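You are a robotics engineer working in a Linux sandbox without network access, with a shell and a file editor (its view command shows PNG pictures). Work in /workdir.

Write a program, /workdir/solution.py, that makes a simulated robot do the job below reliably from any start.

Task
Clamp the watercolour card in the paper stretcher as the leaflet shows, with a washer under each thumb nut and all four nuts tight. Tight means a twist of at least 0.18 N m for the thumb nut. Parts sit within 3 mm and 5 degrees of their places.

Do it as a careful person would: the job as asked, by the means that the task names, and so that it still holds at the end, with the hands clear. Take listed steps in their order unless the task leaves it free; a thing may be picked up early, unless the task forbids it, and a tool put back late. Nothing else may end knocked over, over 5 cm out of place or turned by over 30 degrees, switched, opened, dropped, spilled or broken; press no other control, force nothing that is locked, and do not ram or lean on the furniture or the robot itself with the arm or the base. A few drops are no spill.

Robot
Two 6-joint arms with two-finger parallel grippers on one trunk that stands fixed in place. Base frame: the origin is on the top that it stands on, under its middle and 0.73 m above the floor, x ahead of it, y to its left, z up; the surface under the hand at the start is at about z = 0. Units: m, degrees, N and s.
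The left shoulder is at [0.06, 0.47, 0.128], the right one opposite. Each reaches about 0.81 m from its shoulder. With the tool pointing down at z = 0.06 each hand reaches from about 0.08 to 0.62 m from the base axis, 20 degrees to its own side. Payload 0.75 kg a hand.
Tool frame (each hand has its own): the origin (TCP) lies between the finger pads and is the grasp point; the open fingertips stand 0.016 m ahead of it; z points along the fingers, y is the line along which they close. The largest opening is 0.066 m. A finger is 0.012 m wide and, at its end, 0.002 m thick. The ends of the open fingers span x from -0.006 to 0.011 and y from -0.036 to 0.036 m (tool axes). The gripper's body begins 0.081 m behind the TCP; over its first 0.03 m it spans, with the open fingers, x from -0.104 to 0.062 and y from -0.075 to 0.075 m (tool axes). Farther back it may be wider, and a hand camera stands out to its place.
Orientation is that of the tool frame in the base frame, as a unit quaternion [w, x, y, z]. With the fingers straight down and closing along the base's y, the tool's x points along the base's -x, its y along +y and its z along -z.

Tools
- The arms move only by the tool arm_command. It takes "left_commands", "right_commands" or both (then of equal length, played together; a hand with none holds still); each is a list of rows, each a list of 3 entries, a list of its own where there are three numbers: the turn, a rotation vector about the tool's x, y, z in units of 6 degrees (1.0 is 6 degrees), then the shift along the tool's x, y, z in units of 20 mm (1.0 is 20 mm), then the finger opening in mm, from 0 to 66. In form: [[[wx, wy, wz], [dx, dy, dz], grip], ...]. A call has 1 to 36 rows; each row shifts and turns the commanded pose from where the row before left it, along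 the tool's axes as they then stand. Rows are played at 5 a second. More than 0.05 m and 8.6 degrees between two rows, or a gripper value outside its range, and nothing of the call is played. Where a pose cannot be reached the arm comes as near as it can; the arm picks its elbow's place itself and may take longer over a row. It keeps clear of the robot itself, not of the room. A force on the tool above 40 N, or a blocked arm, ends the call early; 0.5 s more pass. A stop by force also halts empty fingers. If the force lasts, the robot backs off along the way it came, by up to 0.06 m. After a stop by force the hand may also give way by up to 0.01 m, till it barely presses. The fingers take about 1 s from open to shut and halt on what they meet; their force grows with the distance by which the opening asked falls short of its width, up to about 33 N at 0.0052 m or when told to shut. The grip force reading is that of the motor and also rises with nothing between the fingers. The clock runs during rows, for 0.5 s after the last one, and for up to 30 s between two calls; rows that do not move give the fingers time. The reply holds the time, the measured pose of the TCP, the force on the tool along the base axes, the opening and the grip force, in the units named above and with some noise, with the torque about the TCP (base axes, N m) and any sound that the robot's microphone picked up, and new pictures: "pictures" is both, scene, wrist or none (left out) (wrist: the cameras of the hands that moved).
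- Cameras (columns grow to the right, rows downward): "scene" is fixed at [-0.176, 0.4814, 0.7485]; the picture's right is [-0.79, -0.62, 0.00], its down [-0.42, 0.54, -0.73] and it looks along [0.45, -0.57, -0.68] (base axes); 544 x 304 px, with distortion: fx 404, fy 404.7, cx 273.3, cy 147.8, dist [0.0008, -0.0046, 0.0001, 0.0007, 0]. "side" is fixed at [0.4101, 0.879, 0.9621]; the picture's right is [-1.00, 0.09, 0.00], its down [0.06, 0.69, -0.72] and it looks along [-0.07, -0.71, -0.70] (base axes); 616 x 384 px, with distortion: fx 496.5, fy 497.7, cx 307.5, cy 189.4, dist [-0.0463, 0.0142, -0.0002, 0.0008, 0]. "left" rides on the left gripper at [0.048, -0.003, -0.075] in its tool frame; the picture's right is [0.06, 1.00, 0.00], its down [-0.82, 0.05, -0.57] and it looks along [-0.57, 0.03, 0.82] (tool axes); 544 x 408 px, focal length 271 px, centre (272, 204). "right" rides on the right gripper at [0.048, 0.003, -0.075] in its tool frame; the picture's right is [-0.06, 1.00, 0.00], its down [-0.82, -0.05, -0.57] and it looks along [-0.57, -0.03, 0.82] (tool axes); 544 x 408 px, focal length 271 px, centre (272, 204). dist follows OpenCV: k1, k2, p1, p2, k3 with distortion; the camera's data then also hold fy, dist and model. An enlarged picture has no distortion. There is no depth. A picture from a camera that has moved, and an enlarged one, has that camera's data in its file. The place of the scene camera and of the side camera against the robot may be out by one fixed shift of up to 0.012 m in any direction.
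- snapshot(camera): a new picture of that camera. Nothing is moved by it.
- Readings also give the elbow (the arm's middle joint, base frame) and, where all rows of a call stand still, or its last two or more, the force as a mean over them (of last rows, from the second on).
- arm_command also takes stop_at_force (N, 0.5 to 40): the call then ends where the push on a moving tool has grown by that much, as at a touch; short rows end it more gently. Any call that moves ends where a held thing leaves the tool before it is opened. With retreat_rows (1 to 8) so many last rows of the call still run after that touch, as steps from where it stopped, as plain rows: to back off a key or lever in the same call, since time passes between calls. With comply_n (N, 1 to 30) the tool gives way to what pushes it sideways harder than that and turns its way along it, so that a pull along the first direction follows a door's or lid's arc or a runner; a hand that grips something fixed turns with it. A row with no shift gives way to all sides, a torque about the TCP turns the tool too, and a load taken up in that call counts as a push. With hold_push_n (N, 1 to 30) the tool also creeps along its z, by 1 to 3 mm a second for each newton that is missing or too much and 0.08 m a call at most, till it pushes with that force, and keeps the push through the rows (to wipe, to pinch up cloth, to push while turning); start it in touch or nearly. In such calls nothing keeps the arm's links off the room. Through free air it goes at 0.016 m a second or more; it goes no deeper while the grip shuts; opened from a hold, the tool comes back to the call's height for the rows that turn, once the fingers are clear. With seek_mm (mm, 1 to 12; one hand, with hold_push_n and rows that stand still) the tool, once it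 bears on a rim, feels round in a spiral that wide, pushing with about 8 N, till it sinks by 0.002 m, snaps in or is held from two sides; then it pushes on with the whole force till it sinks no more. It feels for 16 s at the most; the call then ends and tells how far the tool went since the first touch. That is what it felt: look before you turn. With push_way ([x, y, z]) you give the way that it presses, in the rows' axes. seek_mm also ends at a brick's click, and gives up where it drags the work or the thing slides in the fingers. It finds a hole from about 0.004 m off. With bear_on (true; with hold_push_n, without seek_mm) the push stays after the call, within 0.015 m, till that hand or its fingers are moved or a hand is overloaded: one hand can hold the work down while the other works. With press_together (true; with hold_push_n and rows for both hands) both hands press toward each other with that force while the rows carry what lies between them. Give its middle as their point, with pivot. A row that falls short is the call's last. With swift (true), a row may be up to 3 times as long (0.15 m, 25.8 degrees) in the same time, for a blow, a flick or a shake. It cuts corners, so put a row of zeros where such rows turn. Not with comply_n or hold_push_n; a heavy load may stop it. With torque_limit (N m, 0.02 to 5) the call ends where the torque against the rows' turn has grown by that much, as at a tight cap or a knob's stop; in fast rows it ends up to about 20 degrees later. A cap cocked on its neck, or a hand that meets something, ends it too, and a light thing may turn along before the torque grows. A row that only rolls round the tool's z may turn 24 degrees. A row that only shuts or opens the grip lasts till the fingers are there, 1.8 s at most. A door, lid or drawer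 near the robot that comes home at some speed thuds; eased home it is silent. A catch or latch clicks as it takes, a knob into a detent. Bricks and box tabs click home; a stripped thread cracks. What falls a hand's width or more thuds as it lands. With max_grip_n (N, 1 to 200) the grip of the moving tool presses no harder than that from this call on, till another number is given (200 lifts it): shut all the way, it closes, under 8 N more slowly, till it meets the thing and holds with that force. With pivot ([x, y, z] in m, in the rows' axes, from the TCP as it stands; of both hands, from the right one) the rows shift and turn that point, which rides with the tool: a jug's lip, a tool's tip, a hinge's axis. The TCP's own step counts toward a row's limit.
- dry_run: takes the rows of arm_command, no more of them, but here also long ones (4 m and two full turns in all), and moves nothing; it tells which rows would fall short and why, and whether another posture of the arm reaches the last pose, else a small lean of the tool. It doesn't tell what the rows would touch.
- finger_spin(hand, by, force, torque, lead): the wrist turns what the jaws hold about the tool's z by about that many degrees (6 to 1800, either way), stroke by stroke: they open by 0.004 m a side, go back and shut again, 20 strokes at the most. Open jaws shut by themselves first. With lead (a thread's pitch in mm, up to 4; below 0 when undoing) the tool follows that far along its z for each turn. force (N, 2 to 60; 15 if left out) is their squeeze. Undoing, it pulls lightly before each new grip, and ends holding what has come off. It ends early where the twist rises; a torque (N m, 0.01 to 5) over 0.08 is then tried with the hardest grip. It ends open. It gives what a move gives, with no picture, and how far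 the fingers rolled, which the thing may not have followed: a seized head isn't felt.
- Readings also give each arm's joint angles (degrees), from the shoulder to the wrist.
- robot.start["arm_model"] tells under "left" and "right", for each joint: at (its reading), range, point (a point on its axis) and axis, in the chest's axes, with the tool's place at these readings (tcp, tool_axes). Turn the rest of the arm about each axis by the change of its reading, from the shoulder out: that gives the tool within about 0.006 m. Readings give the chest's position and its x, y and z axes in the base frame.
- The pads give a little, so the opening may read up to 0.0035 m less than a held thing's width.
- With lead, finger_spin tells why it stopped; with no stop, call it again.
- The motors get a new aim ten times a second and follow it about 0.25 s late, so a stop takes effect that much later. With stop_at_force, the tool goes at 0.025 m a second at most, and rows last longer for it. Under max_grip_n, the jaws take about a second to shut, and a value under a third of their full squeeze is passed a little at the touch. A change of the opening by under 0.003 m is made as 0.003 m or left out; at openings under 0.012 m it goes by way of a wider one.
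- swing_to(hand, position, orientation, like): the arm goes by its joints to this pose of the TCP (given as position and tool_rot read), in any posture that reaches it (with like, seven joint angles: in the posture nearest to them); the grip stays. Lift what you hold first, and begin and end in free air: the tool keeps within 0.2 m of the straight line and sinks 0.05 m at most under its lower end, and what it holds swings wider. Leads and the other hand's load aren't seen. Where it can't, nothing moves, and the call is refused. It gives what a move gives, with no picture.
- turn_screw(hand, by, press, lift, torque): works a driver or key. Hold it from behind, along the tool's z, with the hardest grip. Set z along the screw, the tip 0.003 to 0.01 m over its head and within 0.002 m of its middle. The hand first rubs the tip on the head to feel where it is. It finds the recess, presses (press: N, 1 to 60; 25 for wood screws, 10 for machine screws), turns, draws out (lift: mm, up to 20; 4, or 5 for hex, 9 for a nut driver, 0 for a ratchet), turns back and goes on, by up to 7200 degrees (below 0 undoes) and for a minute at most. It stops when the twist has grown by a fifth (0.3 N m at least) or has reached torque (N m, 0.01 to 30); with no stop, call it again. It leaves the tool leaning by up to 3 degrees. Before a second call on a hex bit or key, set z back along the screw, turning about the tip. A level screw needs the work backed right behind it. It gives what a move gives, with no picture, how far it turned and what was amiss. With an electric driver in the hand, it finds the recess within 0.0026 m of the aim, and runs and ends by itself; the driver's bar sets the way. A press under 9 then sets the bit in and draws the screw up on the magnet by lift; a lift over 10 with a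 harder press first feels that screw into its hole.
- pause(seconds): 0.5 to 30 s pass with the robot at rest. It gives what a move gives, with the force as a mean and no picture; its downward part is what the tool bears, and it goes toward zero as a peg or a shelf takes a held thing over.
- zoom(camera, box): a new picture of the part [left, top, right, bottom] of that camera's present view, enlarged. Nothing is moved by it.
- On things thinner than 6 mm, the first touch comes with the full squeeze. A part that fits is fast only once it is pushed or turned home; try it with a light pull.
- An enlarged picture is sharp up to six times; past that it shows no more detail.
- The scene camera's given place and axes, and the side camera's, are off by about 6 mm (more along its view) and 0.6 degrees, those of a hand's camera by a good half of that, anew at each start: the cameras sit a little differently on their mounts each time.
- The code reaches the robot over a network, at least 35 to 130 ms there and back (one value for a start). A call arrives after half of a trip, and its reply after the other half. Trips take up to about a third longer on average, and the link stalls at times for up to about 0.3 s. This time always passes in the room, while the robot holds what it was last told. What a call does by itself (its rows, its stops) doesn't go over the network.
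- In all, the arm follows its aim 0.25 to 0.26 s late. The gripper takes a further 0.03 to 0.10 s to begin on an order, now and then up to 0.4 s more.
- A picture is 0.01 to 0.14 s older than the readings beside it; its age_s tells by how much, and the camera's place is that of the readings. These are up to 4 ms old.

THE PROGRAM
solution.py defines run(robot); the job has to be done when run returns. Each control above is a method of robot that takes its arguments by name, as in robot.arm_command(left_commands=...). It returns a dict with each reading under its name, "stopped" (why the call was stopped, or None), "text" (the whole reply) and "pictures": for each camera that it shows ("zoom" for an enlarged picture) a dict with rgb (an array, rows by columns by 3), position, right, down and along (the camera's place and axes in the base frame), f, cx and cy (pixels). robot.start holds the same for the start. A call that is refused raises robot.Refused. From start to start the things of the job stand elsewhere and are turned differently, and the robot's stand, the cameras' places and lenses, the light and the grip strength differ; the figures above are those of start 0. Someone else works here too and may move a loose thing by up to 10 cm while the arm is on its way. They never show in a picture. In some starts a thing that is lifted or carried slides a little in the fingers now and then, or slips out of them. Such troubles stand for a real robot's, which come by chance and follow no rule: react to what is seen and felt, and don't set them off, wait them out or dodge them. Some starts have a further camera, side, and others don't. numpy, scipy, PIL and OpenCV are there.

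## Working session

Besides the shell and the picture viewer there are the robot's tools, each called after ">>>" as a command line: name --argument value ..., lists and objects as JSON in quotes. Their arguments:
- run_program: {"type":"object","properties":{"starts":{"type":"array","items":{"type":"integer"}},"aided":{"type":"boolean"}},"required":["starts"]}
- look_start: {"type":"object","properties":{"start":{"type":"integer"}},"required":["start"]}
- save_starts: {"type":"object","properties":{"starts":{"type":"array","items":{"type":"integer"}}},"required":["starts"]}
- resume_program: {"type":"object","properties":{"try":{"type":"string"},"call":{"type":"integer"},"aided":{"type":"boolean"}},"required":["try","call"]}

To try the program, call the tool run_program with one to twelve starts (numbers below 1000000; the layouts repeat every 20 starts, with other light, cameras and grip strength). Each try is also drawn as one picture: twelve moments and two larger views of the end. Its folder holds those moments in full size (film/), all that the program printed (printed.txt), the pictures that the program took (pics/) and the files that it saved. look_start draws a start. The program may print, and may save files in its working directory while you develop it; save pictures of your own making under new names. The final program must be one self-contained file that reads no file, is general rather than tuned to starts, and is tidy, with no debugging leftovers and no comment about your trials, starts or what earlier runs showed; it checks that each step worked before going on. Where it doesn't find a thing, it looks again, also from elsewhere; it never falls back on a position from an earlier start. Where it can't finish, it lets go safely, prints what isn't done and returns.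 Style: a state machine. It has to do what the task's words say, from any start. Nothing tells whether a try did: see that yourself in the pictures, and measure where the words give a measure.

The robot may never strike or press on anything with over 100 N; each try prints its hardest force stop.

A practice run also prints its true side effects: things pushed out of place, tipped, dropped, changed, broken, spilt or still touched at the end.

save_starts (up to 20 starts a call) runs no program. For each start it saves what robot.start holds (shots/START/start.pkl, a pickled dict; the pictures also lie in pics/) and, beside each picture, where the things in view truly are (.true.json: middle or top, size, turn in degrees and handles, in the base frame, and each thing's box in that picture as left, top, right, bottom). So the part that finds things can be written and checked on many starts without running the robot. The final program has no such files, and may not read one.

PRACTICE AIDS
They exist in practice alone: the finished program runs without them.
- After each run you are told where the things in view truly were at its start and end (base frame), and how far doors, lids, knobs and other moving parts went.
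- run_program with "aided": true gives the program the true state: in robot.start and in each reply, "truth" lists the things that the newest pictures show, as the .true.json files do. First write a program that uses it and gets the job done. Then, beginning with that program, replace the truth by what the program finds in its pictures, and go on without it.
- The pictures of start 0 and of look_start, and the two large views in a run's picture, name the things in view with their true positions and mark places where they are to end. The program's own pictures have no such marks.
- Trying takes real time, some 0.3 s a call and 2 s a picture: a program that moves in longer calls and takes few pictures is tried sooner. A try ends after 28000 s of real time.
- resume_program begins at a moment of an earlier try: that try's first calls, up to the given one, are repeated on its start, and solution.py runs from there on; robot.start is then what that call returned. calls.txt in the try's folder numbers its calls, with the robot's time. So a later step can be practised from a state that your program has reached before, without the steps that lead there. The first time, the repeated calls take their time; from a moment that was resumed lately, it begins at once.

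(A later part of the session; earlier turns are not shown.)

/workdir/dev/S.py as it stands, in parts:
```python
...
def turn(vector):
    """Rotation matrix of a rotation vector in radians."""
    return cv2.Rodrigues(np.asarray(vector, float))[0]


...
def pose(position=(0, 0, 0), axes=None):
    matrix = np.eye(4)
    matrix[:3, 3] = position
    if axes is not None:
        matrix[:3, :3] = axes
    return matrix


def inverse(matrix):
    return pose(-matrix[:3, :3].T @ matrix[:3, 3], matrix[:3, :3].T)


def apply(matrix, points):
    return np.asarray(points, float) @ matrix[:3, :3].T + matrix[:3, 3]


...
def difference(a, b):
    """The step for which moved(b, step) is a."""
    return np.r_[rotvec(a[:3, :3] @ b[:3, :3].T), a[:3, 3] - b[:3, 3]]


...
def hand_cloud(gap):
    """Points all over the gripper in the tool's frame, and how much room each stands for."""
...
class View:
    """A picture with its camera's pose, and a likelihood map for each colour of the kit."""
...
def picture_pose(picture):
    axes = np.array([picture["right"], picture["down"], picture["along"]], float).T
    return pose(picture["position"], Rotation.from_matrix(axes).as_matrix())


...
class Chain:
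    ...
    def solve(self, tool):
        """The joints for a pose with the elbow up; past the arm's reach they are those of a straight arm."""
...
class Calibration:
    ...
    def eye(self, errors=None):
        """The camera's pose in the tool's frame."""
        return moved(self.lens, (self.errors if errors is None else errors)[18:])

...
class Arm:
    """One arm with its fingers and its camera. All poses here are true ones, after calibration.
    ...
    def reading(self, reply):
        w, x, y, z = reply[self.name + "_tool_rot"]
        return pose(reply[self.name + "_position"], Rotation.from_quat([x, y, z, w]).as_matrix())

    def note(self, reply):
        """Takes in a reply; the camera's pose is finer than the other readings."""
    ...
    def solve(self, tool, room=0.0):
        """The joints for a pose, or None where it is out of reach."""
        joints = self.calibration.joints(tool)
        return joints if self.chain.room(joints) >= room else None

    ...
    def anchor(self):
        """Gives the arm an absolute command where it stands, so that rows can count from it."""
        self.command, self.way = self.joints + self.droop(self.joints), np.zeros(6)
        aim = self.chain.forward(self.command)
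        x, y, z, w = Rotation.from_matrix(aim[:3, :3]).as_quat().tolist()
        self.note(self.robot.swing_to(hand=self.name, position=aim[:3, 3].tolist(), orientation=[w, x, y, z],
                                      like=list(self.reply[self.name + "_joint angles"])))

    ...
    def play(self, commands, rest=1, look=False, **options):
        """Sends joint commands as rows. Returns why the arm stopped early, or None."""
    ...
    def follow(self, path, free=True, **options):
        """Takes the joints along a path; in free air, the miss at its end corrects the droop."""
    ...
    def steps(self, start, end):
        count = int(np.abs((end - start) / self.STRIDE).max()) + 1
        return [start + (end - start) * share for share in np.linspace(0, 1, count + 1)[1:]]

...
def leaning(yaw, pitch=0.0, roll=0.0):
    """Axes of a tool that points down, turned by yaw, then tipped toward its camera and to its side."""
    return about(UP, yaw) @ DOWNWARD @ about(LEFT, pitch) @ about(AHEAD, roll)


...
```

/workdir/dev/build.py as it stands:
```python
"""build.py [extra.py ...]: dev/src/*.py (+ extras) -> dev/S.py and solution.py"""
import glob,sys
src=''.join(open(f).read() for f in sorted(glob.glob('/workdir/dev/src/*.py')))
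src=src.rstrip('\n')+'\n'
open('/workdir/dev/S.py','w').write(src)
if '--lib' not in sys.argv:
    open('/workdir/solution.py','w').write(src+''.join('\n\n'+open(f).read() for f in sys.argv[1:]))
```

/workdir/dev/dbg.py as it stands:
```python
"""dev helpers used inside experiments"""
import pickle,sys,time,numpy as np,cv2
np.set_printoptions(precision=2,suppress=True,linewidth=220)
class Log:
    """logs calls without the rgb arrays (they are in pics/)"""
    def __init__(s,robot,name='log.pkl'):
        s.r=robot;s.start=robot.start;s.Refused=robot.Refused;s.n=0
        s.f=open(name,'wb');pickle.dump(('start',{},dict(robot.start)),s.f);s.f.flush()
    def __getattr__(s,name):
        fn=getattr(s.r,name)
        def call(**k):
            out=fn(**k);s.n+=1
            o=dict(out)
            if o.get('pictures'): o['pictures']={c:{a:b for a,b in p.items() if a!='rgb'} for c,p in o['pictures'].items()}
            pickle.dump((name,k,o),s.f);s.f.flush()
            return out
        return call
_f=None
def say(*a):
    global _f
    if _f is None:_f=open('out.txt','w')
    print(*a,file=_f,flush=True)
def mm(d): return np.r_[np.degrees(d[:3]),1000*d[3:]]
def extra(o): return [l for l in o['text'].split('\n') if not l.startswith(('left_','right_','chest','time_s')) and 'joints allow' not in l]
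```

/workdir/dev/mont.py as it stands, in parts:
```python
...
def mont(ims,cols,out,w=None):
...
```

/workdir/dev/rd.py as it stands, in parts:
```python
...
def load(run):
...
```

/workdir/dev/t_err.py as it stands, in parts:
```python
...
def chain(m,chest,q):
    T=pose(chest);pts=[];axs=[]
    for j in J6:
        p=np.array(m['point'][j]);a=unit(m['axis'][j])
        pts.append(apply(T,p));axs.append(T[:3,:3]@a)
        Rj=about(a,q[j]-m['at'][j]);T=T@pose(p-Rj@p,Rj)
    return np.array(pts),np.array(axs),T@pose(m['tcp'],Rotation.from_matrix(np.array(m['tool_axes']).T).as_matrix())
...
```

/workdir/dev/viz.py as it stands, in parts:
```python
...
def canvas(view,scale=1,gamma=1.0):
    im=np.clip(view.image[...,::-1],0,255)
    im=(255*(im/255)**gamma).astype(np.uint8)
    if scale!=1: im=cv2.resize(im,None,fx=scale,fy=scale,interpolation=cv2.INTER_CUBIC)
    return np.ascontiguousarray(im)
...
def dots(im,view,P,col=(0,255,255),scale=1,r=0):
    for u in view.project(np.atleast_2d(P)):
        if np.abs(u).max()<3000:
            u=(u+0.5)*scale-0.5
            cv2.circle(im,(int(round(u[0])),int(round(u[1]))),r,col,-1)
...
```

```bash
cd /workdir; cat runs/008_start0/out.txt; head -30 runs/008_start1/out.txt | cut -c1-130
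```

```text
base [360. -63.  32.] 0.0
left 0 None [-54.  32.  69. -13.  57.  31.] sup 0.93 94 [-2.21  3.1   1.79 -4.35  0.34  7.39] miss [-0.27  0.15  0.33  0.36  0.06 -0.1 ] bias [ 0.24  0.04 -0.17 -0.25 -0.08  0.08]
  fingers 0.95 [ 0.28  0.3   0.12 -1.58 -2.76  2.78]
left 1 None [ -69.   39.   44.   10.   75. -152.] sup 0.97 109 [ 0.1   0.33 -0.51 -2.79  0.07 -1.31] miss [ 0.13 -0.03 -0.15 -0.26  0.09  0.03] bias [ 0.11  0.07 -0.02  0.01 -0.16  0.05]
left 2 None [-61.  31.  57.  -6.  73. -59.] sup 0.96 98 [ 0.01  0.21 -0.   -1.09  0.11 -0.18] miss [ 0.04  0.11  0.15 -0.   -0.28 -0.27] bias [ 0.07 -0.04 -0.17  0.01  0.12  0.31]
left 3 None [-49.  56.  23. -24.  94. -55.] sup 0.96 84 [ 0.04  0.08  0.07 -0.07  0.1  -0.32] miss [ 0.09 -0.6   0.62  0.27  0.1   0.48] bias [-0.03  0.56 -0.79 -0.26  0.02 -0.16]
left 4 None [-70.  17.  85.  20.  51.  -4.] sup 0.98 129 [ 0.09 -0.07 -0.08  0.2  -0.83  0.09] miss [-0.01  0.78 -1.06 -0.4   0.23 -0.27] bias [-0.02 -0.21  0.26  0.14 -0.21  0.11]
left 5 None [-38.  43.  47. -31.  86.  47.] sup 0.99 131 [-0.23 -0.    0.23  0.23  0.01 -0.1 ] miss [ 0.28 -0.47  0.56  0.49 -0.32  0.21] bias [-0.3   0.25 -0.29 -0.35  0.11 -0.11]
left 6 None [-70.  40.  42.  20.  84.  73.] sup 0.94 126 [ 0.43  0.06  0.06  0.31 -0.63  0.62] miss [-0.38  0.47 -0.41 -0.66 -0.05 -0.1 ] bias [ 0.08 -0.22  0.11  0.31  0.16 -0.01]
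left 7 None [-37.  58.  20. -31.  96. 113.] sup 0.98 180 [-0.04  0.1   0.1   0.23 -0.47 -0.21] miss [ 0.28 -0.08 -0.41  0.68  0.34 -0.24] bias [-0.2  -0.14  0.52 -0.37 -0.18  0.23]
left 8 None [-55.  39.  54.  -9.  64. 150.] sup 1.00 104 [ 0.2  -0.03  0.06  0.13 -0.36  0.18] miss [-0.25  0.55 -0.48 -0.44  0.46  0.29] bias [ 0.05 -0.69  1.    0.08 -0.65 -0.06]
  fingers 1.00 [ 0.32 -0.07  0.23 -0.27 -0.27  0.06]
errors [-0.18 -0.13 -0.01  3.88  0.1   0.09  0.    0.04  0.01  0.71 -0.35  0.  ] [  0.33   0.13  -0.71  -3.04 -10.    -2.6 ] [-0.06 -0.29  0.08  1.8   2.54 -2.04]
right 0 None [53. 30. 64.  1. 81. -7.] sup 0.96 104 [-0.27 -0.04 -2.16  4.03  5.6  -1.12] miss [ 0.08  0.43  0.42  0.12 -0.29 -0.26] bias [-0.33 -0.05 -0.1  -0.12  0.15 -0.21]
  fingers 1.00 [-0.07  0.04 -0.25 -1.64 -1.28  4.12]
right 1 None [  70.   30.   57.  -22.   82. -166.] sup 0.99 125 [ 0.27  0.15  0.09 -3.82  0.73 -0.88] miss [-0.16 -0.1  -0.02  0.08  0.49  0.35] bias [-0.17  0.06 -0.08 -0.2  -0.34 -0.56]
right 2 None [  36.   47.   30.   21.  101. -159.] sup 0.99 172 [ 0.49 -0.19 -0.3  -0.62  1.03  0.52] miss [-0.38 -0.54  0.92 -0.33 -0.69 -0.97] bias [ 0.21  0.59 -1.    0.13  0.35  0.41]
right 3 None [ 31.   7.  98.  28.  56. -97.] sup 0.96 157 [-0.05  0.02 -0.08  0.48  0.27  0.5 ] miss [ 0.44  0.45 -1.1  -0.    0.2   0.5 ] bias [-0.23  0.16  0.1   0.13  0.15 -0.09]
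right 4 None [ 70.  47.  29. -24. 113. -20.] sup 0.96 118 [-0.16  0.15 -0.02 -0.01  0.45  0.15] miss [-0.12  0.25 -0.14  0.55  0.28 -0.29] bias [-0.11 -0.09  0.24 -0.42 -0.12  0.2 ]
right 5 None [ 69.   0. 105. -20.  48.  75.] sup 0.96 185 [ 0.07  0.17  0.13 -0.26 -0.24  0.15] miss [-0.05 -0.38  0.28 -0.39 -0.35  0.24] bias [-0.06  0.29 -0.04 -0.03  0.23 -0.04]
right 6 None [ 70.  25.  65. -17.  78. 131.] sup 0.98 151 [-0.04  0.07  0.05 -0.12 -0.07 -0.06] miss [0.09 0.03 0.54 0.04 0.31 0.37] bias [-0.15  0.26 -0.59 -0.06 -0.09 -0.41]
right 7 None [ 58.  56.  19.  -4. 108. 137.] sup 0.96 93 [ 0.06  0.1   0.01 -0.05 -0.01 -0.  ] miss [-0.12 -1.03  1.76 -0.08 -1.27 -0.39] bias [-0.02  1.28 -2.35  0.02  1.19 -0.03]
right 8 None [ 38.  35.  60.  24.  79. 152.] sup 0.97 103 [ 0.13 -0.03 -0.04 -0.28 -0.06  0.27] miss [-0.06  1.41 -2.19 -0.06  1.01 -0.19] bias [ 0.04 -0.12 -0.15  0.08  0.18  0.17]
  fingers 0.97 [-0.34  0.15 -0.25  0.39  0.14 -0.04]
errors [-0.05 -0.07  0.31  0.23 -0.24 -2.53  0.    0.   -0.02  1.21 -0.33  0.  ] [ 0.23  0.06 -0.2   0.14 -4.58 -3.12] [-0.28  0.09  0.03  2.06  0.86 -4.33]
real 38.76844596862793
close look sup 1.00 42 [ 0.01 -0.09 -0.08 -0.64 -0.02 -0.11]
left h 12.0 None tip z 12.64 [-0.21  0.07  0.34  3.82  0.98  0.64] [ 1.  -1.8  1.5] 0.0
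left h 5.0 None tip z 4.31 [ 0.3  -0.12 -0.27 -1.77  0.02 -0.69] [ 0.4 -0.3  3.3] 0.0
left h 3.0 None tip z 0.68 [ 0.22  0.34  0.01 -0.26  0.69 -2.32] [-3.2  3.5 -0.8] 0.0
left h 2.0 None tip z -0.11 [ 0.09  0.1  -0.01  0.95  0.3  -2.11] [ 4.4 -5.7 -0.4] 0.0
left h 1.0 None tip z -0.10 [ 0.06  0.08  0.01  0.87  0.28 -1.1 ] [ 2.6 -3.2  0.1] 0.0
left h 0 None tip z -0.17 [-0.06  0.03 -0.    1.03 -0.08 -0.17] [ 3.  -5.3 -0.1] 0.0
left h -1.0 None tip z -0.62 [-0.17 -0.04 -0.01  1.11 -0.43  0.38] [ 4.1 -5.8 -0.3] 0.0
left h -2.0 None tip z -1.02 [ 0.03 -0.01  0.    1.09  0.24  0.98] [0.1 3.4 7.2] 0.0
left h -4.0 None tip z -1.03 [0.03 0.   0.01 1.07 0.24 2.97] [-1.3  5.2  7.7] 0.0
left h -6.0 None tip z -1.05 [0.01 0.02 0.02 1.04 0.24 4.95] [-1.1  4.3  8.8] 0.0
left h -10.0 None tip z -1.15 [0.   0.02 0.03 1.04 0.13 8.85] [-1.7  3.2 15.7] 0.0
left h 20.0 None tip z 14.79 [ 0.73  0.46  0.17  0.29  1.03 -5.21] [ 0.1 -0.2 -3.6] 0.0
close look sup 0.98 51 [ 0.03 -0.   -0.03 -0.12  0.1  -0.05]
left h 12.0 None tip z 13.70 [-0.6  -0.21 -0.12  0.97 -1.97  1.7 ] [ 1.8 -2.2  2.6] 0.0
left h 5.0 None tip z 5.30 [ 0.04  0.25 -0.14 -0.69  0.5   0.3 ] [ 0.8 -0.8  1.7] 0.0
left h 3.0 None tip z 2.41 [ 0.08 -0.25  0.22  1.06  0.3  -0.59] [ 0.7 -0.4  2.6] 0.0
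left h 2.0 None tip z 0.76 [ 0.1   0.17  0.09 -0.4   0.44 -1.24] [ 2.  -1.3  2.3] 0.0
left h 1.0 None tip z 0.77 [-0.    0.09 -0.03 -0.38 -0.03 -0.23] [ 2.8 -2.7  0.3] 0.0
left h 0 None tip z -1.16 [ 0.28 -0.2   0.32  0.79  0.91 -1.16] [-4.7  6.4  2.3] 0.0
left h -1.0 None tip z -0.94 [ 0.07 -0.08  0.16  0.1   0.41  0.06] [ 4.3 -4.7  0.6] 0.0
left h -2.0 None tip z -1.07 [-0.03 -0.08  0.16  0.01  0.19  0.93] [ 1.7 -2.8  9.2] 0.0
left h -4.0 None tip z -1.06 [-0.03 -0.1   0.14 -0.08  0.18  2.94] [ 2.3 -3.2 10.3] 0.0
left h -6.0 None tip z -1.05 [-0.04 -0.11  0.11  0.01  0.16  4.95] [-2.9  2.6  9.3] 0.0
left h -10.0 None tip z -1.14 [-0.05 -0.11  0.13  0.03  0.05  8.86] [-0.4  0.  15.6] 0.0
left h 20.0 None tip z 11.68 [ 0.91  0.58  0.13 -1.26  2.22 -8.32] [ 0.1 -0.7 -4.1] 0.0
close look sup 1.00 51 [ 0.03  0.07 -0.03  0.1  -0.73 -0.26]
right h 12.0 None tip z 13.42 [ 0.19 -0.26 -0.08  1.3   0.56  1.42] [0.8 1.1 1.8] 0.0
right h 5.0 None tip z 5.03 [ 0.38 -0.16 -0.18 -0.17  0.35  0.03] [0.7 0.9 3. ] 0.0
right h 3.0 None tip z 1.54 [-0.72  0.44 -0.08 -0.95 -1.98 -1.46] [-4.1 -5.2  0.5] 0.0
right h 2.0 None tip z 1.42 [-0.39  0.19 -0.02 -0.72 -0.51 -0.58] [ 3.7  3.9 -0.1] 0.0
right h 1.0 None tip z 1.54 [-0.35  0.16  0.01 -0.68 -0.44  0.54] [ 1.4  4.  -0.4] 0.0
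right h 0 None tip z -0.46 [-0.27  0.4  -0.21 -0.31 -0.2  -0.46] [-0.5 -0.6  0.8] 0.0
right h -1.0 None tip z -0.54 [-0.43  0.15 -0.03  0.63 -0.57  0.46] [ 2.2  3.1 -1.3] 0.0
right h -2.0 None tip z -0.49 [-0.3   0.07 -0.03  0.64 -0.2   1.51] [ 2.5  2.5 -0.8] 0.0
right h -4.0 None tip z -1.28 [-0.04 -0.08  0.09  0.65  0.64  2.72] [ 0.2 -0.4 10.8] 0.0
right h -6.0 None tip z -1.10 [-0.03 -0.07 -0.26  0.69  0.46  4.9 ] [-1.8 -1.8 11. ] 0.0
right h -10.0 None tip z -1.09 [-0.02 -0.07 -0.27  0.7   0.46  8.91] [-2.5 -2.8 18.7] 0.0
right h 20.0 None tip z 17.19 [-0.76  0.59 -0.11 -2.61 -1.69 -2.81] [-0.4  0.2 -3.4] 0.0
close look sup 0.98 52 [-0.02  0.01  0.02 -0.17 -0.17  0.16]
right h 12.0 None tip z 13.93 [-0.14 -0.33  0.26  1.35  1.37  1.93] [0.8 0.6 3. ] 0.0
right h 5.0 None tip z 3.91 [ 0.33  0.17 -0.23  0.47  0.28 -1.09] [1.8 1.9 2.9] 0.0
right h 3.0 None tip z 3.13 [-0.19 -0.02  0.11  0.23 -0.91  0.13] [-0.1 -0.4  1.1] 0.0
right h 2.0 None tip z 0.80 [ 0.12 -0.06  0.11 -0.22  0.5  -1.2 ] [1.7 1.3 1.1] 0.0
right h 1.0 None tip z 0.59 [-0.3   0.19  0.01 -0.67 -1.18 -0.41] [-3.7 -4.3 -0.3] 0.0
right h 0 None tip z -0.66 [ 0.09  0.07  0.01 -0.52 -0.07 -0.66] [1.4 2.5 2.4] 0.0
right h -1.0 None tip z -0.75 [-0.03  0.07  0.06 -0.55 -0.41  0.25] [-2.6 -2.5  0.5] 0.0
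right h -2.0 None tip z -0.93 [ 0.03 -0.21  0.    0.55 -0.14  1.07] [-2.5 -3.1  1.8] 0.0
right h -4.0 None tip z -1.43 [ 0.22 -0.41  0.05  1.07  0.51  2.57] [2.6 1.9 8.2] 0.0
right h -6.0 None tip z -1.42 [ 0.41 -0.2   0.07  1.09  0.47  4.58] [ 0.1  1.1 11.3] 0.0
right h -10.0 None tip z -1.43 [ 0.37 -0.73  0.04  0.99  0.41  8.57] [-2.7 -3.1 13.2] 0.0
right h 20.0 None tip z 15.92 [-0.55  0.43  0.06 -1.67 -1.71 -4.08] [-0.6 -0.5 -3. ] 0.0
real 96.71232199668884
base [339. -99.  32.] -6.000000000000001
left 0 None [-58.  35.  63. -11.  58.  25.] sup 0.51 113 [ -0.43   3.31  10.44  21.42 -18.65   6.13] miss [ 0.07 -1.21  2.09  0.06
  fingers 0.96 [ 0.    0.15  0.36  1.34 -0.33 -1.06]
left 1 None [ -70.   46.   42.   11.   70. -155.] sup 0.85 87 [ -3.27   2.71   9.67   2.72 -16.2    8.98] miss [ 0.12  0.52 -0.96 
left 2 None [-56.  45.  32. -19.  86. -80.] sup 0.97 128 [-0.87  0.88  0.42  6.54 -3.59  0.18] miss [ 0.16  0.85 -1.78 -0.02  1.14
left 3 None [-70.  20.  82.   6.  47. -48.] sup 0.33 190 [ 0.75  1.03  0.09  0.83  3.06 -5.09] miss [-0.15 -0.31  1.01 -0.22 -0.73
left 4 None [-63.  19.  84.   3.  46.  31.] sup 0.31 161 [-0.35  0.31  0.49  3.09 -1.01 -0.34] miss [ 0.09 -0.46  0.71  0.1  -0.55
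left 5 None [-45.  56.  20. -24.  97.  70.] sup 0.95 156 [-0.23  0.65  0.14  5.04  1.52  5.05] miss [ 0.06 -0.19  0.16  0.27  0.18
left 6 None [-68.  39.  43.  14.  77.  94.] sup 0.26 115 [ 0.04 -0.04  0.4   1.5  -0.25  0.15] miss [ 0.16  0.32  0.1  -0.47 -0.45
left 7 None [-44.  36.  59. -27.  69.  97.] sup 0.96 162 [-0.13  0.31  0.68  0.9  -2.65 -1.22] miss [ 0.26  0.32 -0.67  0.43  0.54
left 8 None [-59.  43.  46.  -7.  66. 145.] sup 0.27 96 [ 0.05 -0.18  0.33  0.42  0.42  0.16] miss [-0.42 -0.48  0.1  -0.1   0.09 
  fingers 1.00 [0.21 0.21 0.13 0.02 0.06 0.03]
errors [-0.8  -0.84  0.87  1.92  2.09  6.47  0.    0.07  0.04 -0.66  0.45  0.  ] [ 0.02  0.06 -3.2  28.18 15.08 -6.36] [ 0.05  0.0
right 0 None [ 50.  23.  74.   3.  78. -30.] sup 0.59 90 [-0.46 -5.4   6.16  2.47 -8.49 -6.65] miss [ 0.57  0.36 -0.04  0.12  0.14
  fingers 1.00 [-0.15  0.33 -0.21  5.81  0.64 -1.54]
right 1 None [  68.   21.   81.  -24.   68. -162.] sup 0.97 106 [ -3.38   1.08  10.81  24.37 -18.53   5.42] miss [-0.08 -0.31  0.2
right 2 None [  34.   60.   23.   28.  114. -154.] sup 1.00 75 [-2.41  1.15  0.63 -4.33  1.63  0.36] miss [-0.57  0.17  0.18 -0.31
right 3 None [  69.   45.   32.  -25.  107. -135.] sup 0.93 93 [ 0.05  0.09 -0.03 -0.94  0.48  0.2 ] miss [ 0.86 -0.16  0.96  0.57
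right 4 None [  27.   -0.  106.   29.   58. -101.] sup 0.99 128 [-0.17  0.13 -0.02  0.28  0.14  0.54] miss [-0.98 -0.4  -0.98 -0.3
right 5 None [ 62. -12. 116. -16.  47.  -6.] sup 0.98 145 [ 0.08 -0.01 -0.07  0.85  0.03  0.92] miss [ 0.71 -0.04 -0.22  0.32 -0.1
right 6 None [ 52.  49.  32.   3. 113.  13.] sup 0.97 102 [-0.25  0.24 -0.   -0.29  0.36  0.01] miss [-0.07  0.21  0.96 -0.24 -0.7
right 7 None [ 69.  26.  73. -20.  75. 152.] sup 0.99 106 [ 0.15  0.13  0.01 -0.23  0.13  0.42] miss [-0.2   0.23 -0.73  0.26  0.4
right 8 None [ 41.  53.  29.  18. 108. 166.] sup 0.99 100 [ 0.08  0.11 -0.02  0.39 -0.07  0.06] miss [-0.26 -0.74  1.66 -0.63 -0.7
  fingers 0.99 [-0.15  0.19 -0.1   0.26 -0.08  0.04]
errors [-1.11  0.49  0.23 -0.47 -1.94  6.77  0.   -0.24  0.06 -1.75 -0.46  0.  ] [ -0.15  -0.36  -4.44 -59.66  41.59  -2.68] [ 0.0
real 41.14547824859619
close look sup 0.56 27 [-0.14  0.3   0.16 -0.95 -1.29 -1.35]
left h 12.0 None tip z 13.48 [-0.06 -0.32  0.35  3.43  1.71  1.48] [ 0.9 -1.5  2.9] 0.0
left h 5.0 None tip z 4.28 [ 0.02  0.21 -0.07 -2.17  0.32 -0.72] [-0.1  3.2  1.1] 0.0
left h 3.0 None tip z 2.86 [ 0.29 -0.26 -0.13  1.42 -0.13 -0.14] [-3.6  6.8 -0.1] 0.0
```

View /workdir/runs/008_start1/cal.png

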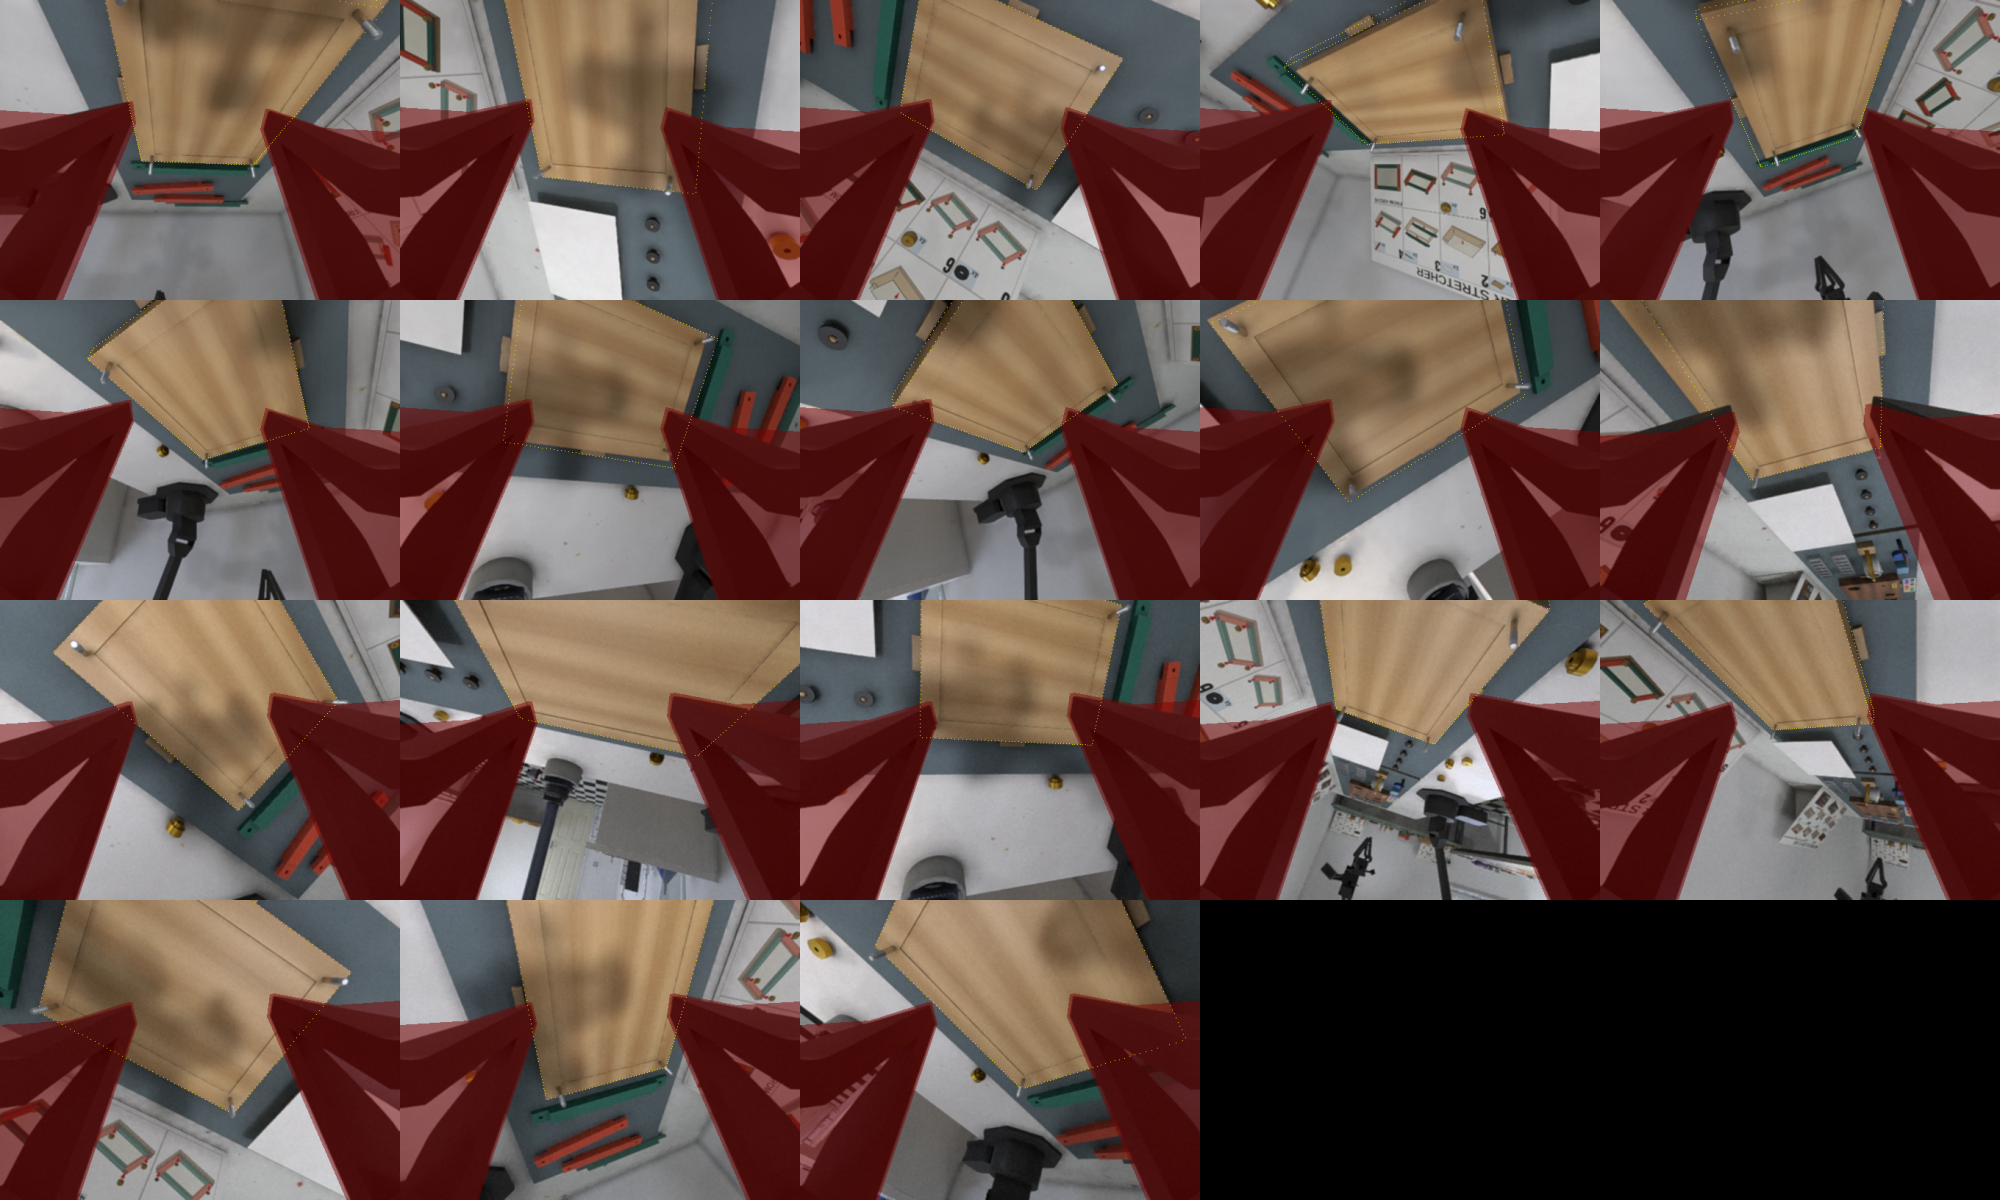

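```bash
cd /workdir; python3 - <<'E'
import sys,pickle; sys.path.insert(0,'/workdir/dev')
from S import *; from rd import *
np.set_printoptions(precision=2,suppress=True,linewidth=200)
L=load('007_start0');st=L[0][2]
class R: pass
r=R();r.start=st;a=Arm(r,'right')
aim=None;prev=None;q0=None
for n,k,o in L[1:]:
    if n=='swing_to':
        if aim is not None: break
        w,x,y,z=k['orientation'];aim=pose(k['position'],Rotation.from_quat([x,y,z,w]).as_matrix());continue
    for row in k['right_commands']: aim=aim@pose(np.array(row[1])*0.02,turn(np.radians(np.array(row[0])*6)))
    a.note(o);c=a.chain.solve(aim)
    if q0 is None:q0=a.joints
    print(np.degrees(a.joints-q0),np.degrees(c-a.joints))
E
```

```text
[0. 0. 0. 0. 0. 0.] [ 0.22 -0.71 -0.03  0.13  0.1   0.38]
[ 0.01 -0.    0.03  0.01  0.01  0.1 ] [ 0.25 -0.67 -0.02  0.16  0.13  0.32]
[-0.03 -0.01  0.17  0.02 -0.09  0.09] [ 0.33 -0.62 -0.12  0.19  0.27  0.37]
[ 0.06  0.01  0.44  0.24 -0.09  0.17] [ 0.29 -0.6  -0.35  0.01  0.31  0.33]
[ 0.21 -0.01  0.47  0.22  0.16  0.35] [ 0.17 -0.55 -0.34  0.07  0.1   0.19]
[ 0.22 -0.    0.48  0.21  0.15  0.36] [ 0.2  -0.51 -0.31  0.11  0.14  0.22]
[0.28 0.01 0.51 0.21 0.11 0.41] [ 0.19 -0.48 -0.3   0.16  0.22  0.21]
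[0.32 0.   0.63 0.2  0.04 0.46] [ 0.19 -0.44 -0.37  0.21  0.34  0.21]
[0.34 0.05 0.6  0.34 0.11 0.5 ] [ 0.2  -0.45 -0.31  0.11  0.31  0.2 ]
[0.36 0.06 0.61 0.33 0.12 0.51] [ 0.23 -0.42 -0.28  0.16  0.34  0.23]
[0.5  0.06 0.7  0.31 0.04 0.66] [ 0.12 -0.37 -0.33  0.22  0.46  0.12]
[0.48 0.19 0.68 0.32 0.41 0.61] [ 0.19 -0.47 -0.27  0.24  0.13  0.21]
[0.49 0.2  0.7  0.33 0.42 0.62] [ 0.22 -0.44 -0.25  0.28  0.16  0.24]
[0.59 0.25 0.72 0.34 0.4  0.71] [ 0.15 -0.44 -0.23  0.31  0.22  0.19]
[0.68 0.26 0.76 0.34 0.31 0.8 ] [ 0.1  -0.41 -0.23  0.35  0.35  0.14]
[0.7  0.26 0.75 0.67 0.53 0.82] [ 0.13 -0.37 -0.18  0.06  0.17  0.17]
[0.7  0.26 0.79 0.68 0.52 0.81] [ 0.17 -0.34 -0.18  0.09  0.22  0.21]
[0.73 0.31 1.04 0.68 0.39 0.86] [ 0.17 -0.35 -0.38  0.13  0.39  0.21]
[0.74 0.32 1.08 0.68 0.37 0.85] [ 0.21 -0.31 -0.39  0.17  0.44  0.25]
[0.82 0.54 1.1  0.69 0.85 0.95] [ 0.16 -0.5  -0.37  0.2   0.01  0.2 ]
[0.86 0.56 1.09 0.69 0.85 0.98] [ 0.16 -0.48 -0.32  0.24  0.05  0.2 ]
[0.87 0.57 1.11 0.69 0.84 0.99] [ 0.19 -0.44 -0.3   0.28  0.09  0.23]
[0.9  0.59 1.17 0.68 0.72 1.  ] [ 0.21 -0.43 -0.32  0.33  0.26  0.26]
[0.96 0.59 1.21 0.68 0.66 1.06] [ 0.18 -0.38 -0.32  0.37  0.36  0.24]
[0.98 0.59 1.27 1.03 0.84 1.1 ] [ 0.2  -0.34 -0.34  0.06  0.22  0.24]
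[0.99 0.6  1.34 0.99 0.76 1.12] [ 0.24 -0.31 -0.36  0.13  0.34  0.26]
[0.99 0.6  1.37 0.99 0.77 1.12] [ 0.23 -0.31 -0.39  0.14  0.33  0.26]
[1.02 0.68 1.31 0.98 0.79 1.16] [ 0.2  -0.4  -0.34  0.15  0.31  0.22]
[1.02 0.68 1.34 0.98 0.8  1.16] [ 0.2  -0.4  -0.37  0.15  0.3   0.22]
[1.04 0.7  1.36 0.98 0.79 1.17] [ 0.23 -0.41 -0.39  0.15  0.31  0.21]
[1.16 0.66 1.42 0.98 0.77 1.28] [ 0.14 -0.38 -0.44  0.15  0.33  0.1 ]
[1.17 0.67 1.43 0.97 0.78 1.29] [ 0.17 -0.39 -0.45  0.16  0.32  0.09]
[1.18 0.66 1.46 0.97 0.77 1.29] [ 0.21 -0.38 -0.49  0.16  0.33  0.09]
[1.18 0.68 1.46 0.96 0.77 1.29] [ 0.24 -0.4  -0.49  0.16  0.33  0.09]
[1.19 0.69 1.49 0.97 0.75 1.3 ] [ 0.27 -0.41 -0.52  0.16  0.35  0.08]
[1.27 0.69 1.54 0.99 0.73 1.38] [ 0.23 -0.41 -0.57  0.14  0.37  0.  ]
[1.28 0.71 1.54 0.99 0.74 1.38] [ 0.27 -0.42 -0.57  0.14  0.36  0.  ]
[1.3  0.74 1.54 1.14 0.86 1.37] [ 0.29 -0.46 -0.57 -0.01  0.24  0.01]
[1.3  0.75 1.53 1.14 0.87 1.36] [ 0.33 -0.46 -0.56 -0.01  0.23  0.03]
[1.3  0.76 1.54 1.14 0.87 1.35] [ 0.37 -0.48 -0.56 -0.02  0.23  0.04]
[1.31 0.76 1.54 1.15 0.88 1.35] [ 0.39 -0.47 -0.57 -0.02  0.22  0.03]
```

```bash
cd /workdir; python3 - <<'E'
import sys,pickle; sys.path.insert(0,'/workdir/dev')
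from S import *; from viz import *; from mont import mont
ims=[]
for im,cam,f,c,tool,gap in pickle.load(open('runs/008_start0/grip.pkl','rb')):
    v=View(dict(rgb=im,f=f[0],cx=c[0]+.5,cy=c[1]+.5),np.ones(3),cam)
    o=canvas(v,2,0.6);dots(o,v,apply(tool,hand_cloud(gap)[0]),scale=2,r=1);ims.append(o[:480,200:900])
mont(ims,2,'dev/m.png')
E
```

```text
(no output)
```

View /workdir/dev/m.png

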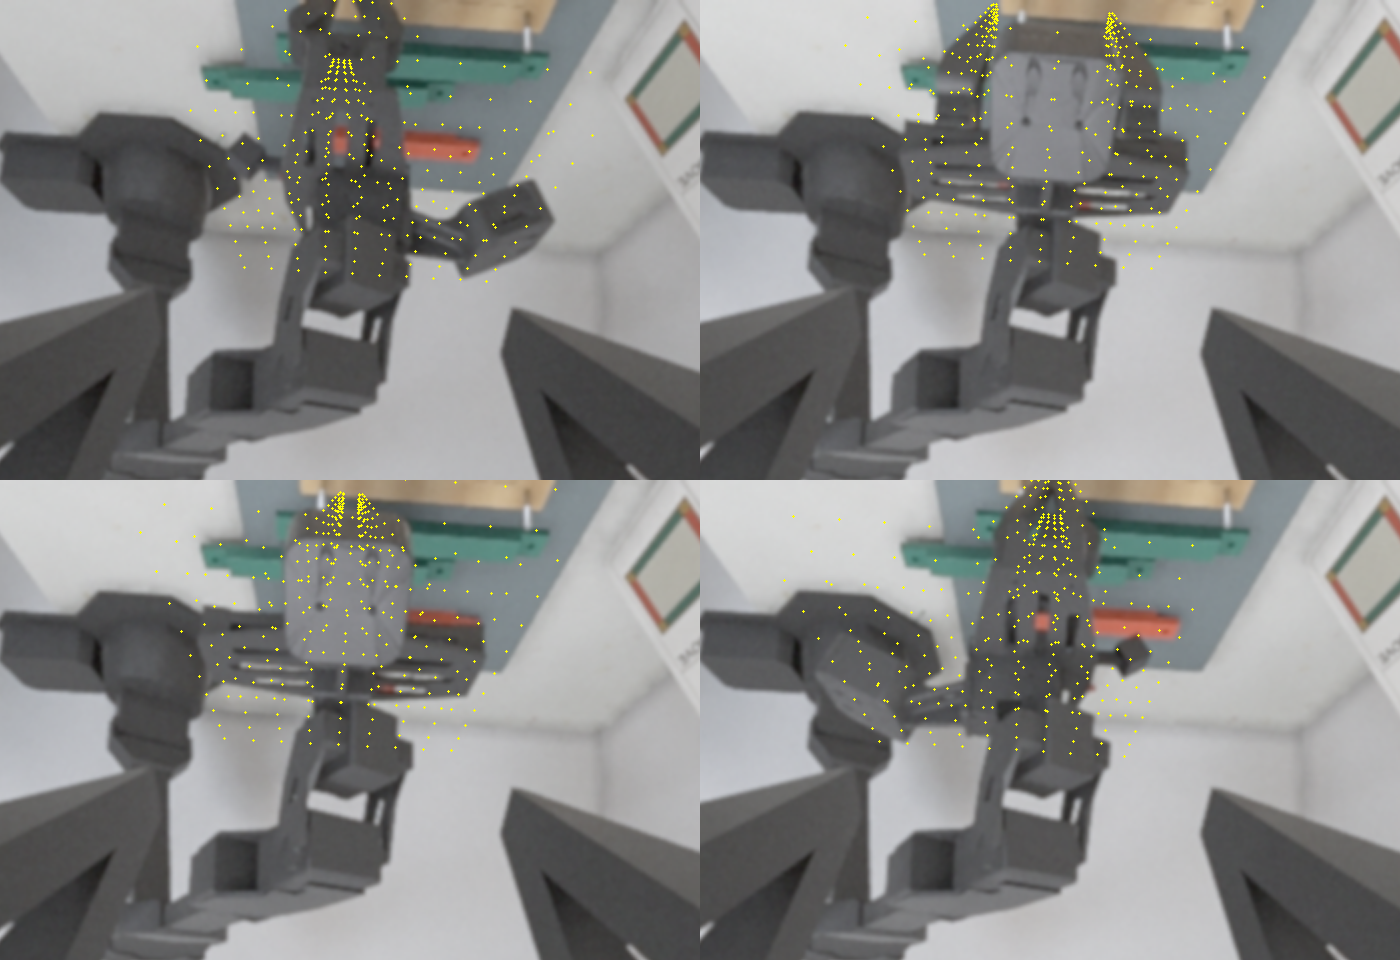

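```bash
cd /workdir; python3 - <<'E'
import sys,pickle; sys.path.insert(0,'/workdir/dev')
from S import *; from rd import *
np.set_printoptions(precision=2,suppress=True,linewidth=200)
L=load('007_start0');st=L[0][2]
class R: pass
r=R();r.start=st;a=Arm(r,'right')
q0=None
for n,k,o in L[2:43]:
    a.note(o);q=np.delete(o['right_joint angles'],2);T=a.reading(o);P=picture_pose(o['pictures']['right'])@inverse(a.calibration.lens)
    if q0 is None:q0=a.joints;r0=q;P0=P
    d=difference(P,T);e=difference(P,P0)
    print(np.degrees(a.joints-q0),(q-r0).round(1),np.r_[np.degrees(d[:3]),1000*d[3:]])
E
```

```text
[0. 0. 0. 0. 0. 0.] [0. 0. 0. 0. 0. 0.] [-0.04  0.02  0.08  0.21  0.27  0.11]
[ 0.01 -0.    0.03  0.01  0.01  0.1 ] [0.  0.  0.  0.  0.  0.1] [-0.04 -0.06  0.1   0.2   0.26  0.08]
[-0.03 -0.01  0.17  0.02 -0.09  0.09] [0.  0.  0.1 0.  0.  0.1] [-0.03 -0.15  0.07  0.38 -0.08 -0.14]
[ 0.06  0.01  0.44  0.24 -0.09  0.17] [ 0.   0.   0.4  0.2 -0.1  0.2] [ 0.02 -0.01  0.11  0.05  0.11 -0.21]
[ 0.21 -0.01  0.47  0.22  0.16  0.35] [0.2 0.  0.4 0.2 0.2 0.3] [-0.07  0.04 -0.02  0.18  0.19 -0.27]
[ 0.22 -0.    0.48  0.21  0.15  0.36] [0.2 0.  0.4 0.2 0.2 0.3] [-0.09  0.05 -0.01  0.16  0.17 -0.28]
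[0.28 0.01 0.51 0.21 0.11 0.41] [0.3 0.1 0.4 0.2 0.2 0.4] [-0.09  0.04 -0.01  0.28  0.07 -0.17]
[0.32 0.   0.63 0.2  0.04 0.46] [0.3 0.1 0.5 0.2 0.1 0.4] [ 0.02 -0.02  0.09  0.06  0.22  0.01]
[0.34 0.05 0.6  0.34 0.11 0.5 ] [0.3 0.1 0.6 0.3 0.1 0.5] [ 0.04  0.02  0.03  0.17  0.36 -0.2 ]
[0.36 0.06 0.61 0.33 0.12 0.51] [0.3 0.1 0.6 0.3 0.1 0.5] [ 0.01  0.04  0.04  0.14  0.42 -0.22]
[0.5  0.06 0.7  0.31 0.04 0.66] [0.5 0.1 0.6 0.3 0.1 0.6] [-0.01  0.01  0.04 -0.23  0.2  -0.31]
[0.48 0.19 0.68 0.32 0.41 0.61] [0.5 0.2 0.6 0.3 0.4 0.6] [ 0.05 -0.04  0.06  0.26  0.28 -0.13]
[0.49 0.2  0.7  0.33 0.42 0.62] [0.5 0.2 0.7 0.3 0.4 0.6] [ 0.02 -0.03 -0.05  0.23  0.26 -0.05]
[0.59 0.25 0.72 0.34 0.4  0.71] [0.6 0.2 0.7 0.3 0.4 0.7] [-0.02  0.   -0.04  0.29  0.4  -0.58]
[0.68 0.26 0.76 0.34 0.31 0.8 ] [0.7 0.2 0.7 0.3 0.4 0.8] [ 0.01 -0.02 -0.04  0.23  0.44 -0.65]
[0.7  0.26 0.75 0.67 0.53 0.82] [0.7 0.3 0.7 0.7 0.6 0.8] [ 0.   -0.01 -0.04 -0.05  0.27 -0.4 ]
[0.7  0.26 0.79 0.68 0.52 0.81] [0.7 0.3 0.8 0.7 0.6 0.8] [ 0.   -0.09 -0.04 -0.09  0.24 -0.43]
[0.73 0.31 1.04 0.68 0.39 0.86] [0.7 0.3 1.  0.7 0.4 0.8] [-0.02  0.03  0.06 -0.11  0.44 -0.23]
[0.74 0.32 1.08 0.68 0.37 0.85] [0.7 0.3 1.  0.7 0.4 0.8] [-0.05  0.05 -0.04 -0.04  0.41 -0.25]
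[0.82 0.54 1.1  0.69 0.85 0.95] [0.8 0.6 1.1 0.7 0.9 0.9] [-0.02 -0.08  0.06 -0.12  0.2  -0.19]
[0.86 0.56 1.09 0.69 0.85 0.98] [0.8 0.6 1.1 0.7 0.9 0.9] [ 0.05  0.07  0.05 -0.13  0.28 -0.2 ]
[0.87 0.57 1.11 0.69 0.84 0.99] [0.8 0.6 1.1 0.7 0.8 0.9] [ 0.04  0.08  0.06 -0.14  0.26 -0.21]
[0.9  0.59 1.17 0.68 0.72 1.  ] [0.9 0.6 1.1 0.7 0.7 1. ] [-0.01 -0.09  0.09  0.5   0.02 -0.08]
[0.96 0.59 1.21 0.68 0.66 1.06] [1.  0.6 1.2 0.7 0.7 1.1] [-0.01 -0.11  0.09  0.42  0.03 -0.16]
[0.98 0.59 1.27 1.03 0.84 1.1 ] [1.  0.7 1.2 1.  0.9 1.1] [ 0.05  0.08  0.05 -0.1   0.21  0.07]
[0.99 0.6  1.34 0.99 0.76 1.12] [1.  0.7 1.2 1.  0.8 1.1] [ 0.03  0.04  0.05 -0.05  0.19 -0.01]
[0.99 0.6  1.37 0.99 0.77 1.12] [1.  0.7 1.3 1.  0.8 1.1] [-0.    0.06  0.06  0.02  0.15  0.07]
[1.02 0.68 1.31 0.98 0.79 1.16] [1.  0.7 1.3 1.  0.8 1.1] [-0.03 -0.03  0.05  0.3   0.27 -0.26]
[1.02 0.68 1.34 0.98 0.8  1.16] [1.  0.7 1.3 1.  0.8 1.1] [ 0.06  0.02  0.05  0.27  0.24 -0.18]
[1.04 0.7  1.36 0.98 0.79 1.17] [1.  0.7 1.3 1.  0.8 1.1] [ 0.03  0.03  0.06  0.25  0.3  -0.19]
[1.16 0.66 1.42 0.98 0.77 1.28] [1.1 0.7 1.4 1.  0.8 1.3] [ 0.02  0.02  0.07  0.16  0.1  -0.19]
[1.17 0.67 1.43 0.97 0.78 1.29] [1.2 0.7 1.4 1.  0.8 1.3] [ 0.03 -0.07  0.08  0.14  0.17 -0.11]
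[1.18 0.66 1.46 0.97 0.77 1.29] [1.2 0.7 1.4 1.  0.8 1.3] [ 0.01 -0.07  0.08  0.13  0.15 -0.11]
[1.18 0.68 1.46 0.96 0.77 1.29] [1.2 0.7 1.4 1.  0.8 1.3] [-0.01 -0.06  0.08  0.21  0.12 -0.03]
[1.19 0.69 1.49 0.97 0.75 1.3 ] [1.2 0.7 1.5 1.  0.8 1.3] [-0.03 -0.04  0.09  0.29  0.3   0.06]
[1.27 0.69 1.54 0.99 0.73 1.38] [1.2 0.7 1.5 1.  0.8 1.4] [ 0.06  0.01  0.07 -0.05  0.26 -0.06]
[1.28 0.71 1.54 0.99 0.74 1.38] [1.2 0.7 1.5 1.  0.8 1.4] [ 0.04  0.02  0.08  0.04  0.35 -0.07]
[1.3  0.74 1.54 1.14 0.86 1.37] [1.3 0.7 1.5 1.2 0.9 1.3] [ 0.06 -0.    0.03 -0.13  0.27 -0.21]
[1.3  0.75 1.53 1.14 0.87 1.36] [1.3 0.7 1.5 1.2 0.9 1.3] [ 0.05  0.01  0.04 -0.05  0.27 -0.22]
[1.3  0.76 1.54 1.14 0.87 1.35] [1.3 0.8 1.5 1.2 0.9 1.3] [ 0.05  0.02  0.05  0.03  0.26 -0.23]
[1.31 0.76 1.54 1.15 0.88 1.35] [1.3 0.8 1.5 1.2 0.9 1.3] [ 0.03  0.03  0.06 -0.09  0.25 -0.14]
```

```bash
cd /workdir; cat > dev/x2.py <<'E'
import sys; sys.path.insert(0,'/workdir/dev')
from dbg import *
def run(robot):
    robot=Log(robot);a=Arm(robot,'right');a.anchor()
    g=a.chain.solve(pose([0.33,-0.17,0.13],leaning(0)))
    a.follow(a.steps(a.joints,g),look=True,rest=2)
    def ramp_(j,step,n):
        e=np.eye(6)[j]
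        a.play([a.command+np.radians(2.0)*e],look=True,rest=1)
        q0=a.joints;c0=a.command;R=[]
        for k in range(n):
            a.play([a.command+np.radians(step)*e],look=True,rest=1);R.append(np.degrees(a.joints-q0))
        R=np.array(R);say('joint',j+1,'step',step,'slack0',np.degrees(c0-q0))
        for i in range(6):
            if i==j or np.abs(R[:,i]).max()>0.07: say('  q%d'%(i+1),' '.join('%d'%round(100*x) for x in R[:,i]))
    for j in (5,4,3,0,1,2): ramp_(j,0.06,22)
    ramp_(5,0.4,10);ramp_(5,0.8,8);ramp_(4,0.4,10);ramp_(4,0.8,8)
    a.play([a.command-np.radians(3.0)],look=True,rest=0);q0=a.joints;say('creep',np.degrees(a.command-q0))
    for n in (0,1,2,5,15,30):
        a.play([],look=True,rest=max(n,1));say(n,a.reply['time_s'],np.degrees(a.joints-q0))
E
python3 dev/build.py dev/x2.py
```

```text
(no output)
```

>>> run_program --starts '[0]'

```text
start 0: the program ran to its end; ended at 191 s after 187 calls; force stops 0; side effects: none; picture: runs/009_start0/film.png
truly, at the start (base frame, m): watercolour card middle [0.42, 0.222, 0.041], turned -90.0 degrees; long clamp bar middle [0.36, -0.243, 0.02], turned 0.0 degrees; short clamp bar middle [0.36, -0.363, 0.02], turned 0.0 degrees; long clamp bar middle [0.282, -0.285, 0.02], turned -179.0 degrees; short clamp bar middle [0.303, -0.471, 0.02], turned 139.0 degrees; washer middle [0.3, 0.307, 0.022], turned -90.0 degrees; washer middle [0.3, 0.25, 0.022], turned -90.0 degrees; washer middle [0.3, 0.193, 0.022], turned -90.0 degrees; washer middle [0.3, 0.136, 0.022], turned -90.0 degrees; thumb nut middle [0.185, -0.024, 0.008], turned -5.0 degrees; thumb nut middle [0.186, 0.149, 0.011], turned -155.0 degrees; thumb nut middle [0.202, -0.095, 0.02], turned 50.0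 degrees; thumb nut middle [0.51, 0.069, 0.02], turned 65.0 degrees; stretcher base middle [0.36, -0.058, 0.041], turned -90.0 degrees; stretcher parts board middle [0.36, -0.058, 0.02], turned -90.0 degrees; brush handle middle [0.33, 0.417, 0.053], turned -90.0 degrees
truly, at the end (base frame, m): watercolour card middle [0.42, 0.222, 0.041], turned -90.0 degrees; long clamp bar middle [0.36, -0.243, 0.02], turned 0.0 degrees; short clamp bar middle [0.36, -0.363, 0.02], turned 0.0 degrees; long clamp bar middle [0.282, -0.285, 0.02], turned -179.0 degrees; short clamp bar middle [0.303, -0.471, 0.02], turned 139.0 degrees; washer middle [0.3, 0.307, 0.022], turned -90.0 degrees; washer middle [0.3, 0.25, 0.022], turned -90.0 degrees; washer middle [0.3, 0.193, 0.022], turned -90.0 degrees; washer middle [0.3, 0.136, 0.022], turned -90.0 degrees; thumb nut middle [0.185, -0.024, 0.008], turned -5.0 degrees; thumb nut middle [0.186, 0.149, 0.011], turned -155.0 degrees; thumb nut middle [0.202, -0.095, 0.02], turned 50.0 degrees; thumb nut middle [0.51, 0.069, 0.02], turned 65.0 degrees; stretcher base middle [0.36, -0.058, 0.041], turned -90.0 degrees; stretcher parts board middle [0.36, -0.058, 0.02], turned -90.0 degrees; brush handle middle [0.33, 0.417, 0.053], turned -90.0 degrees
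```

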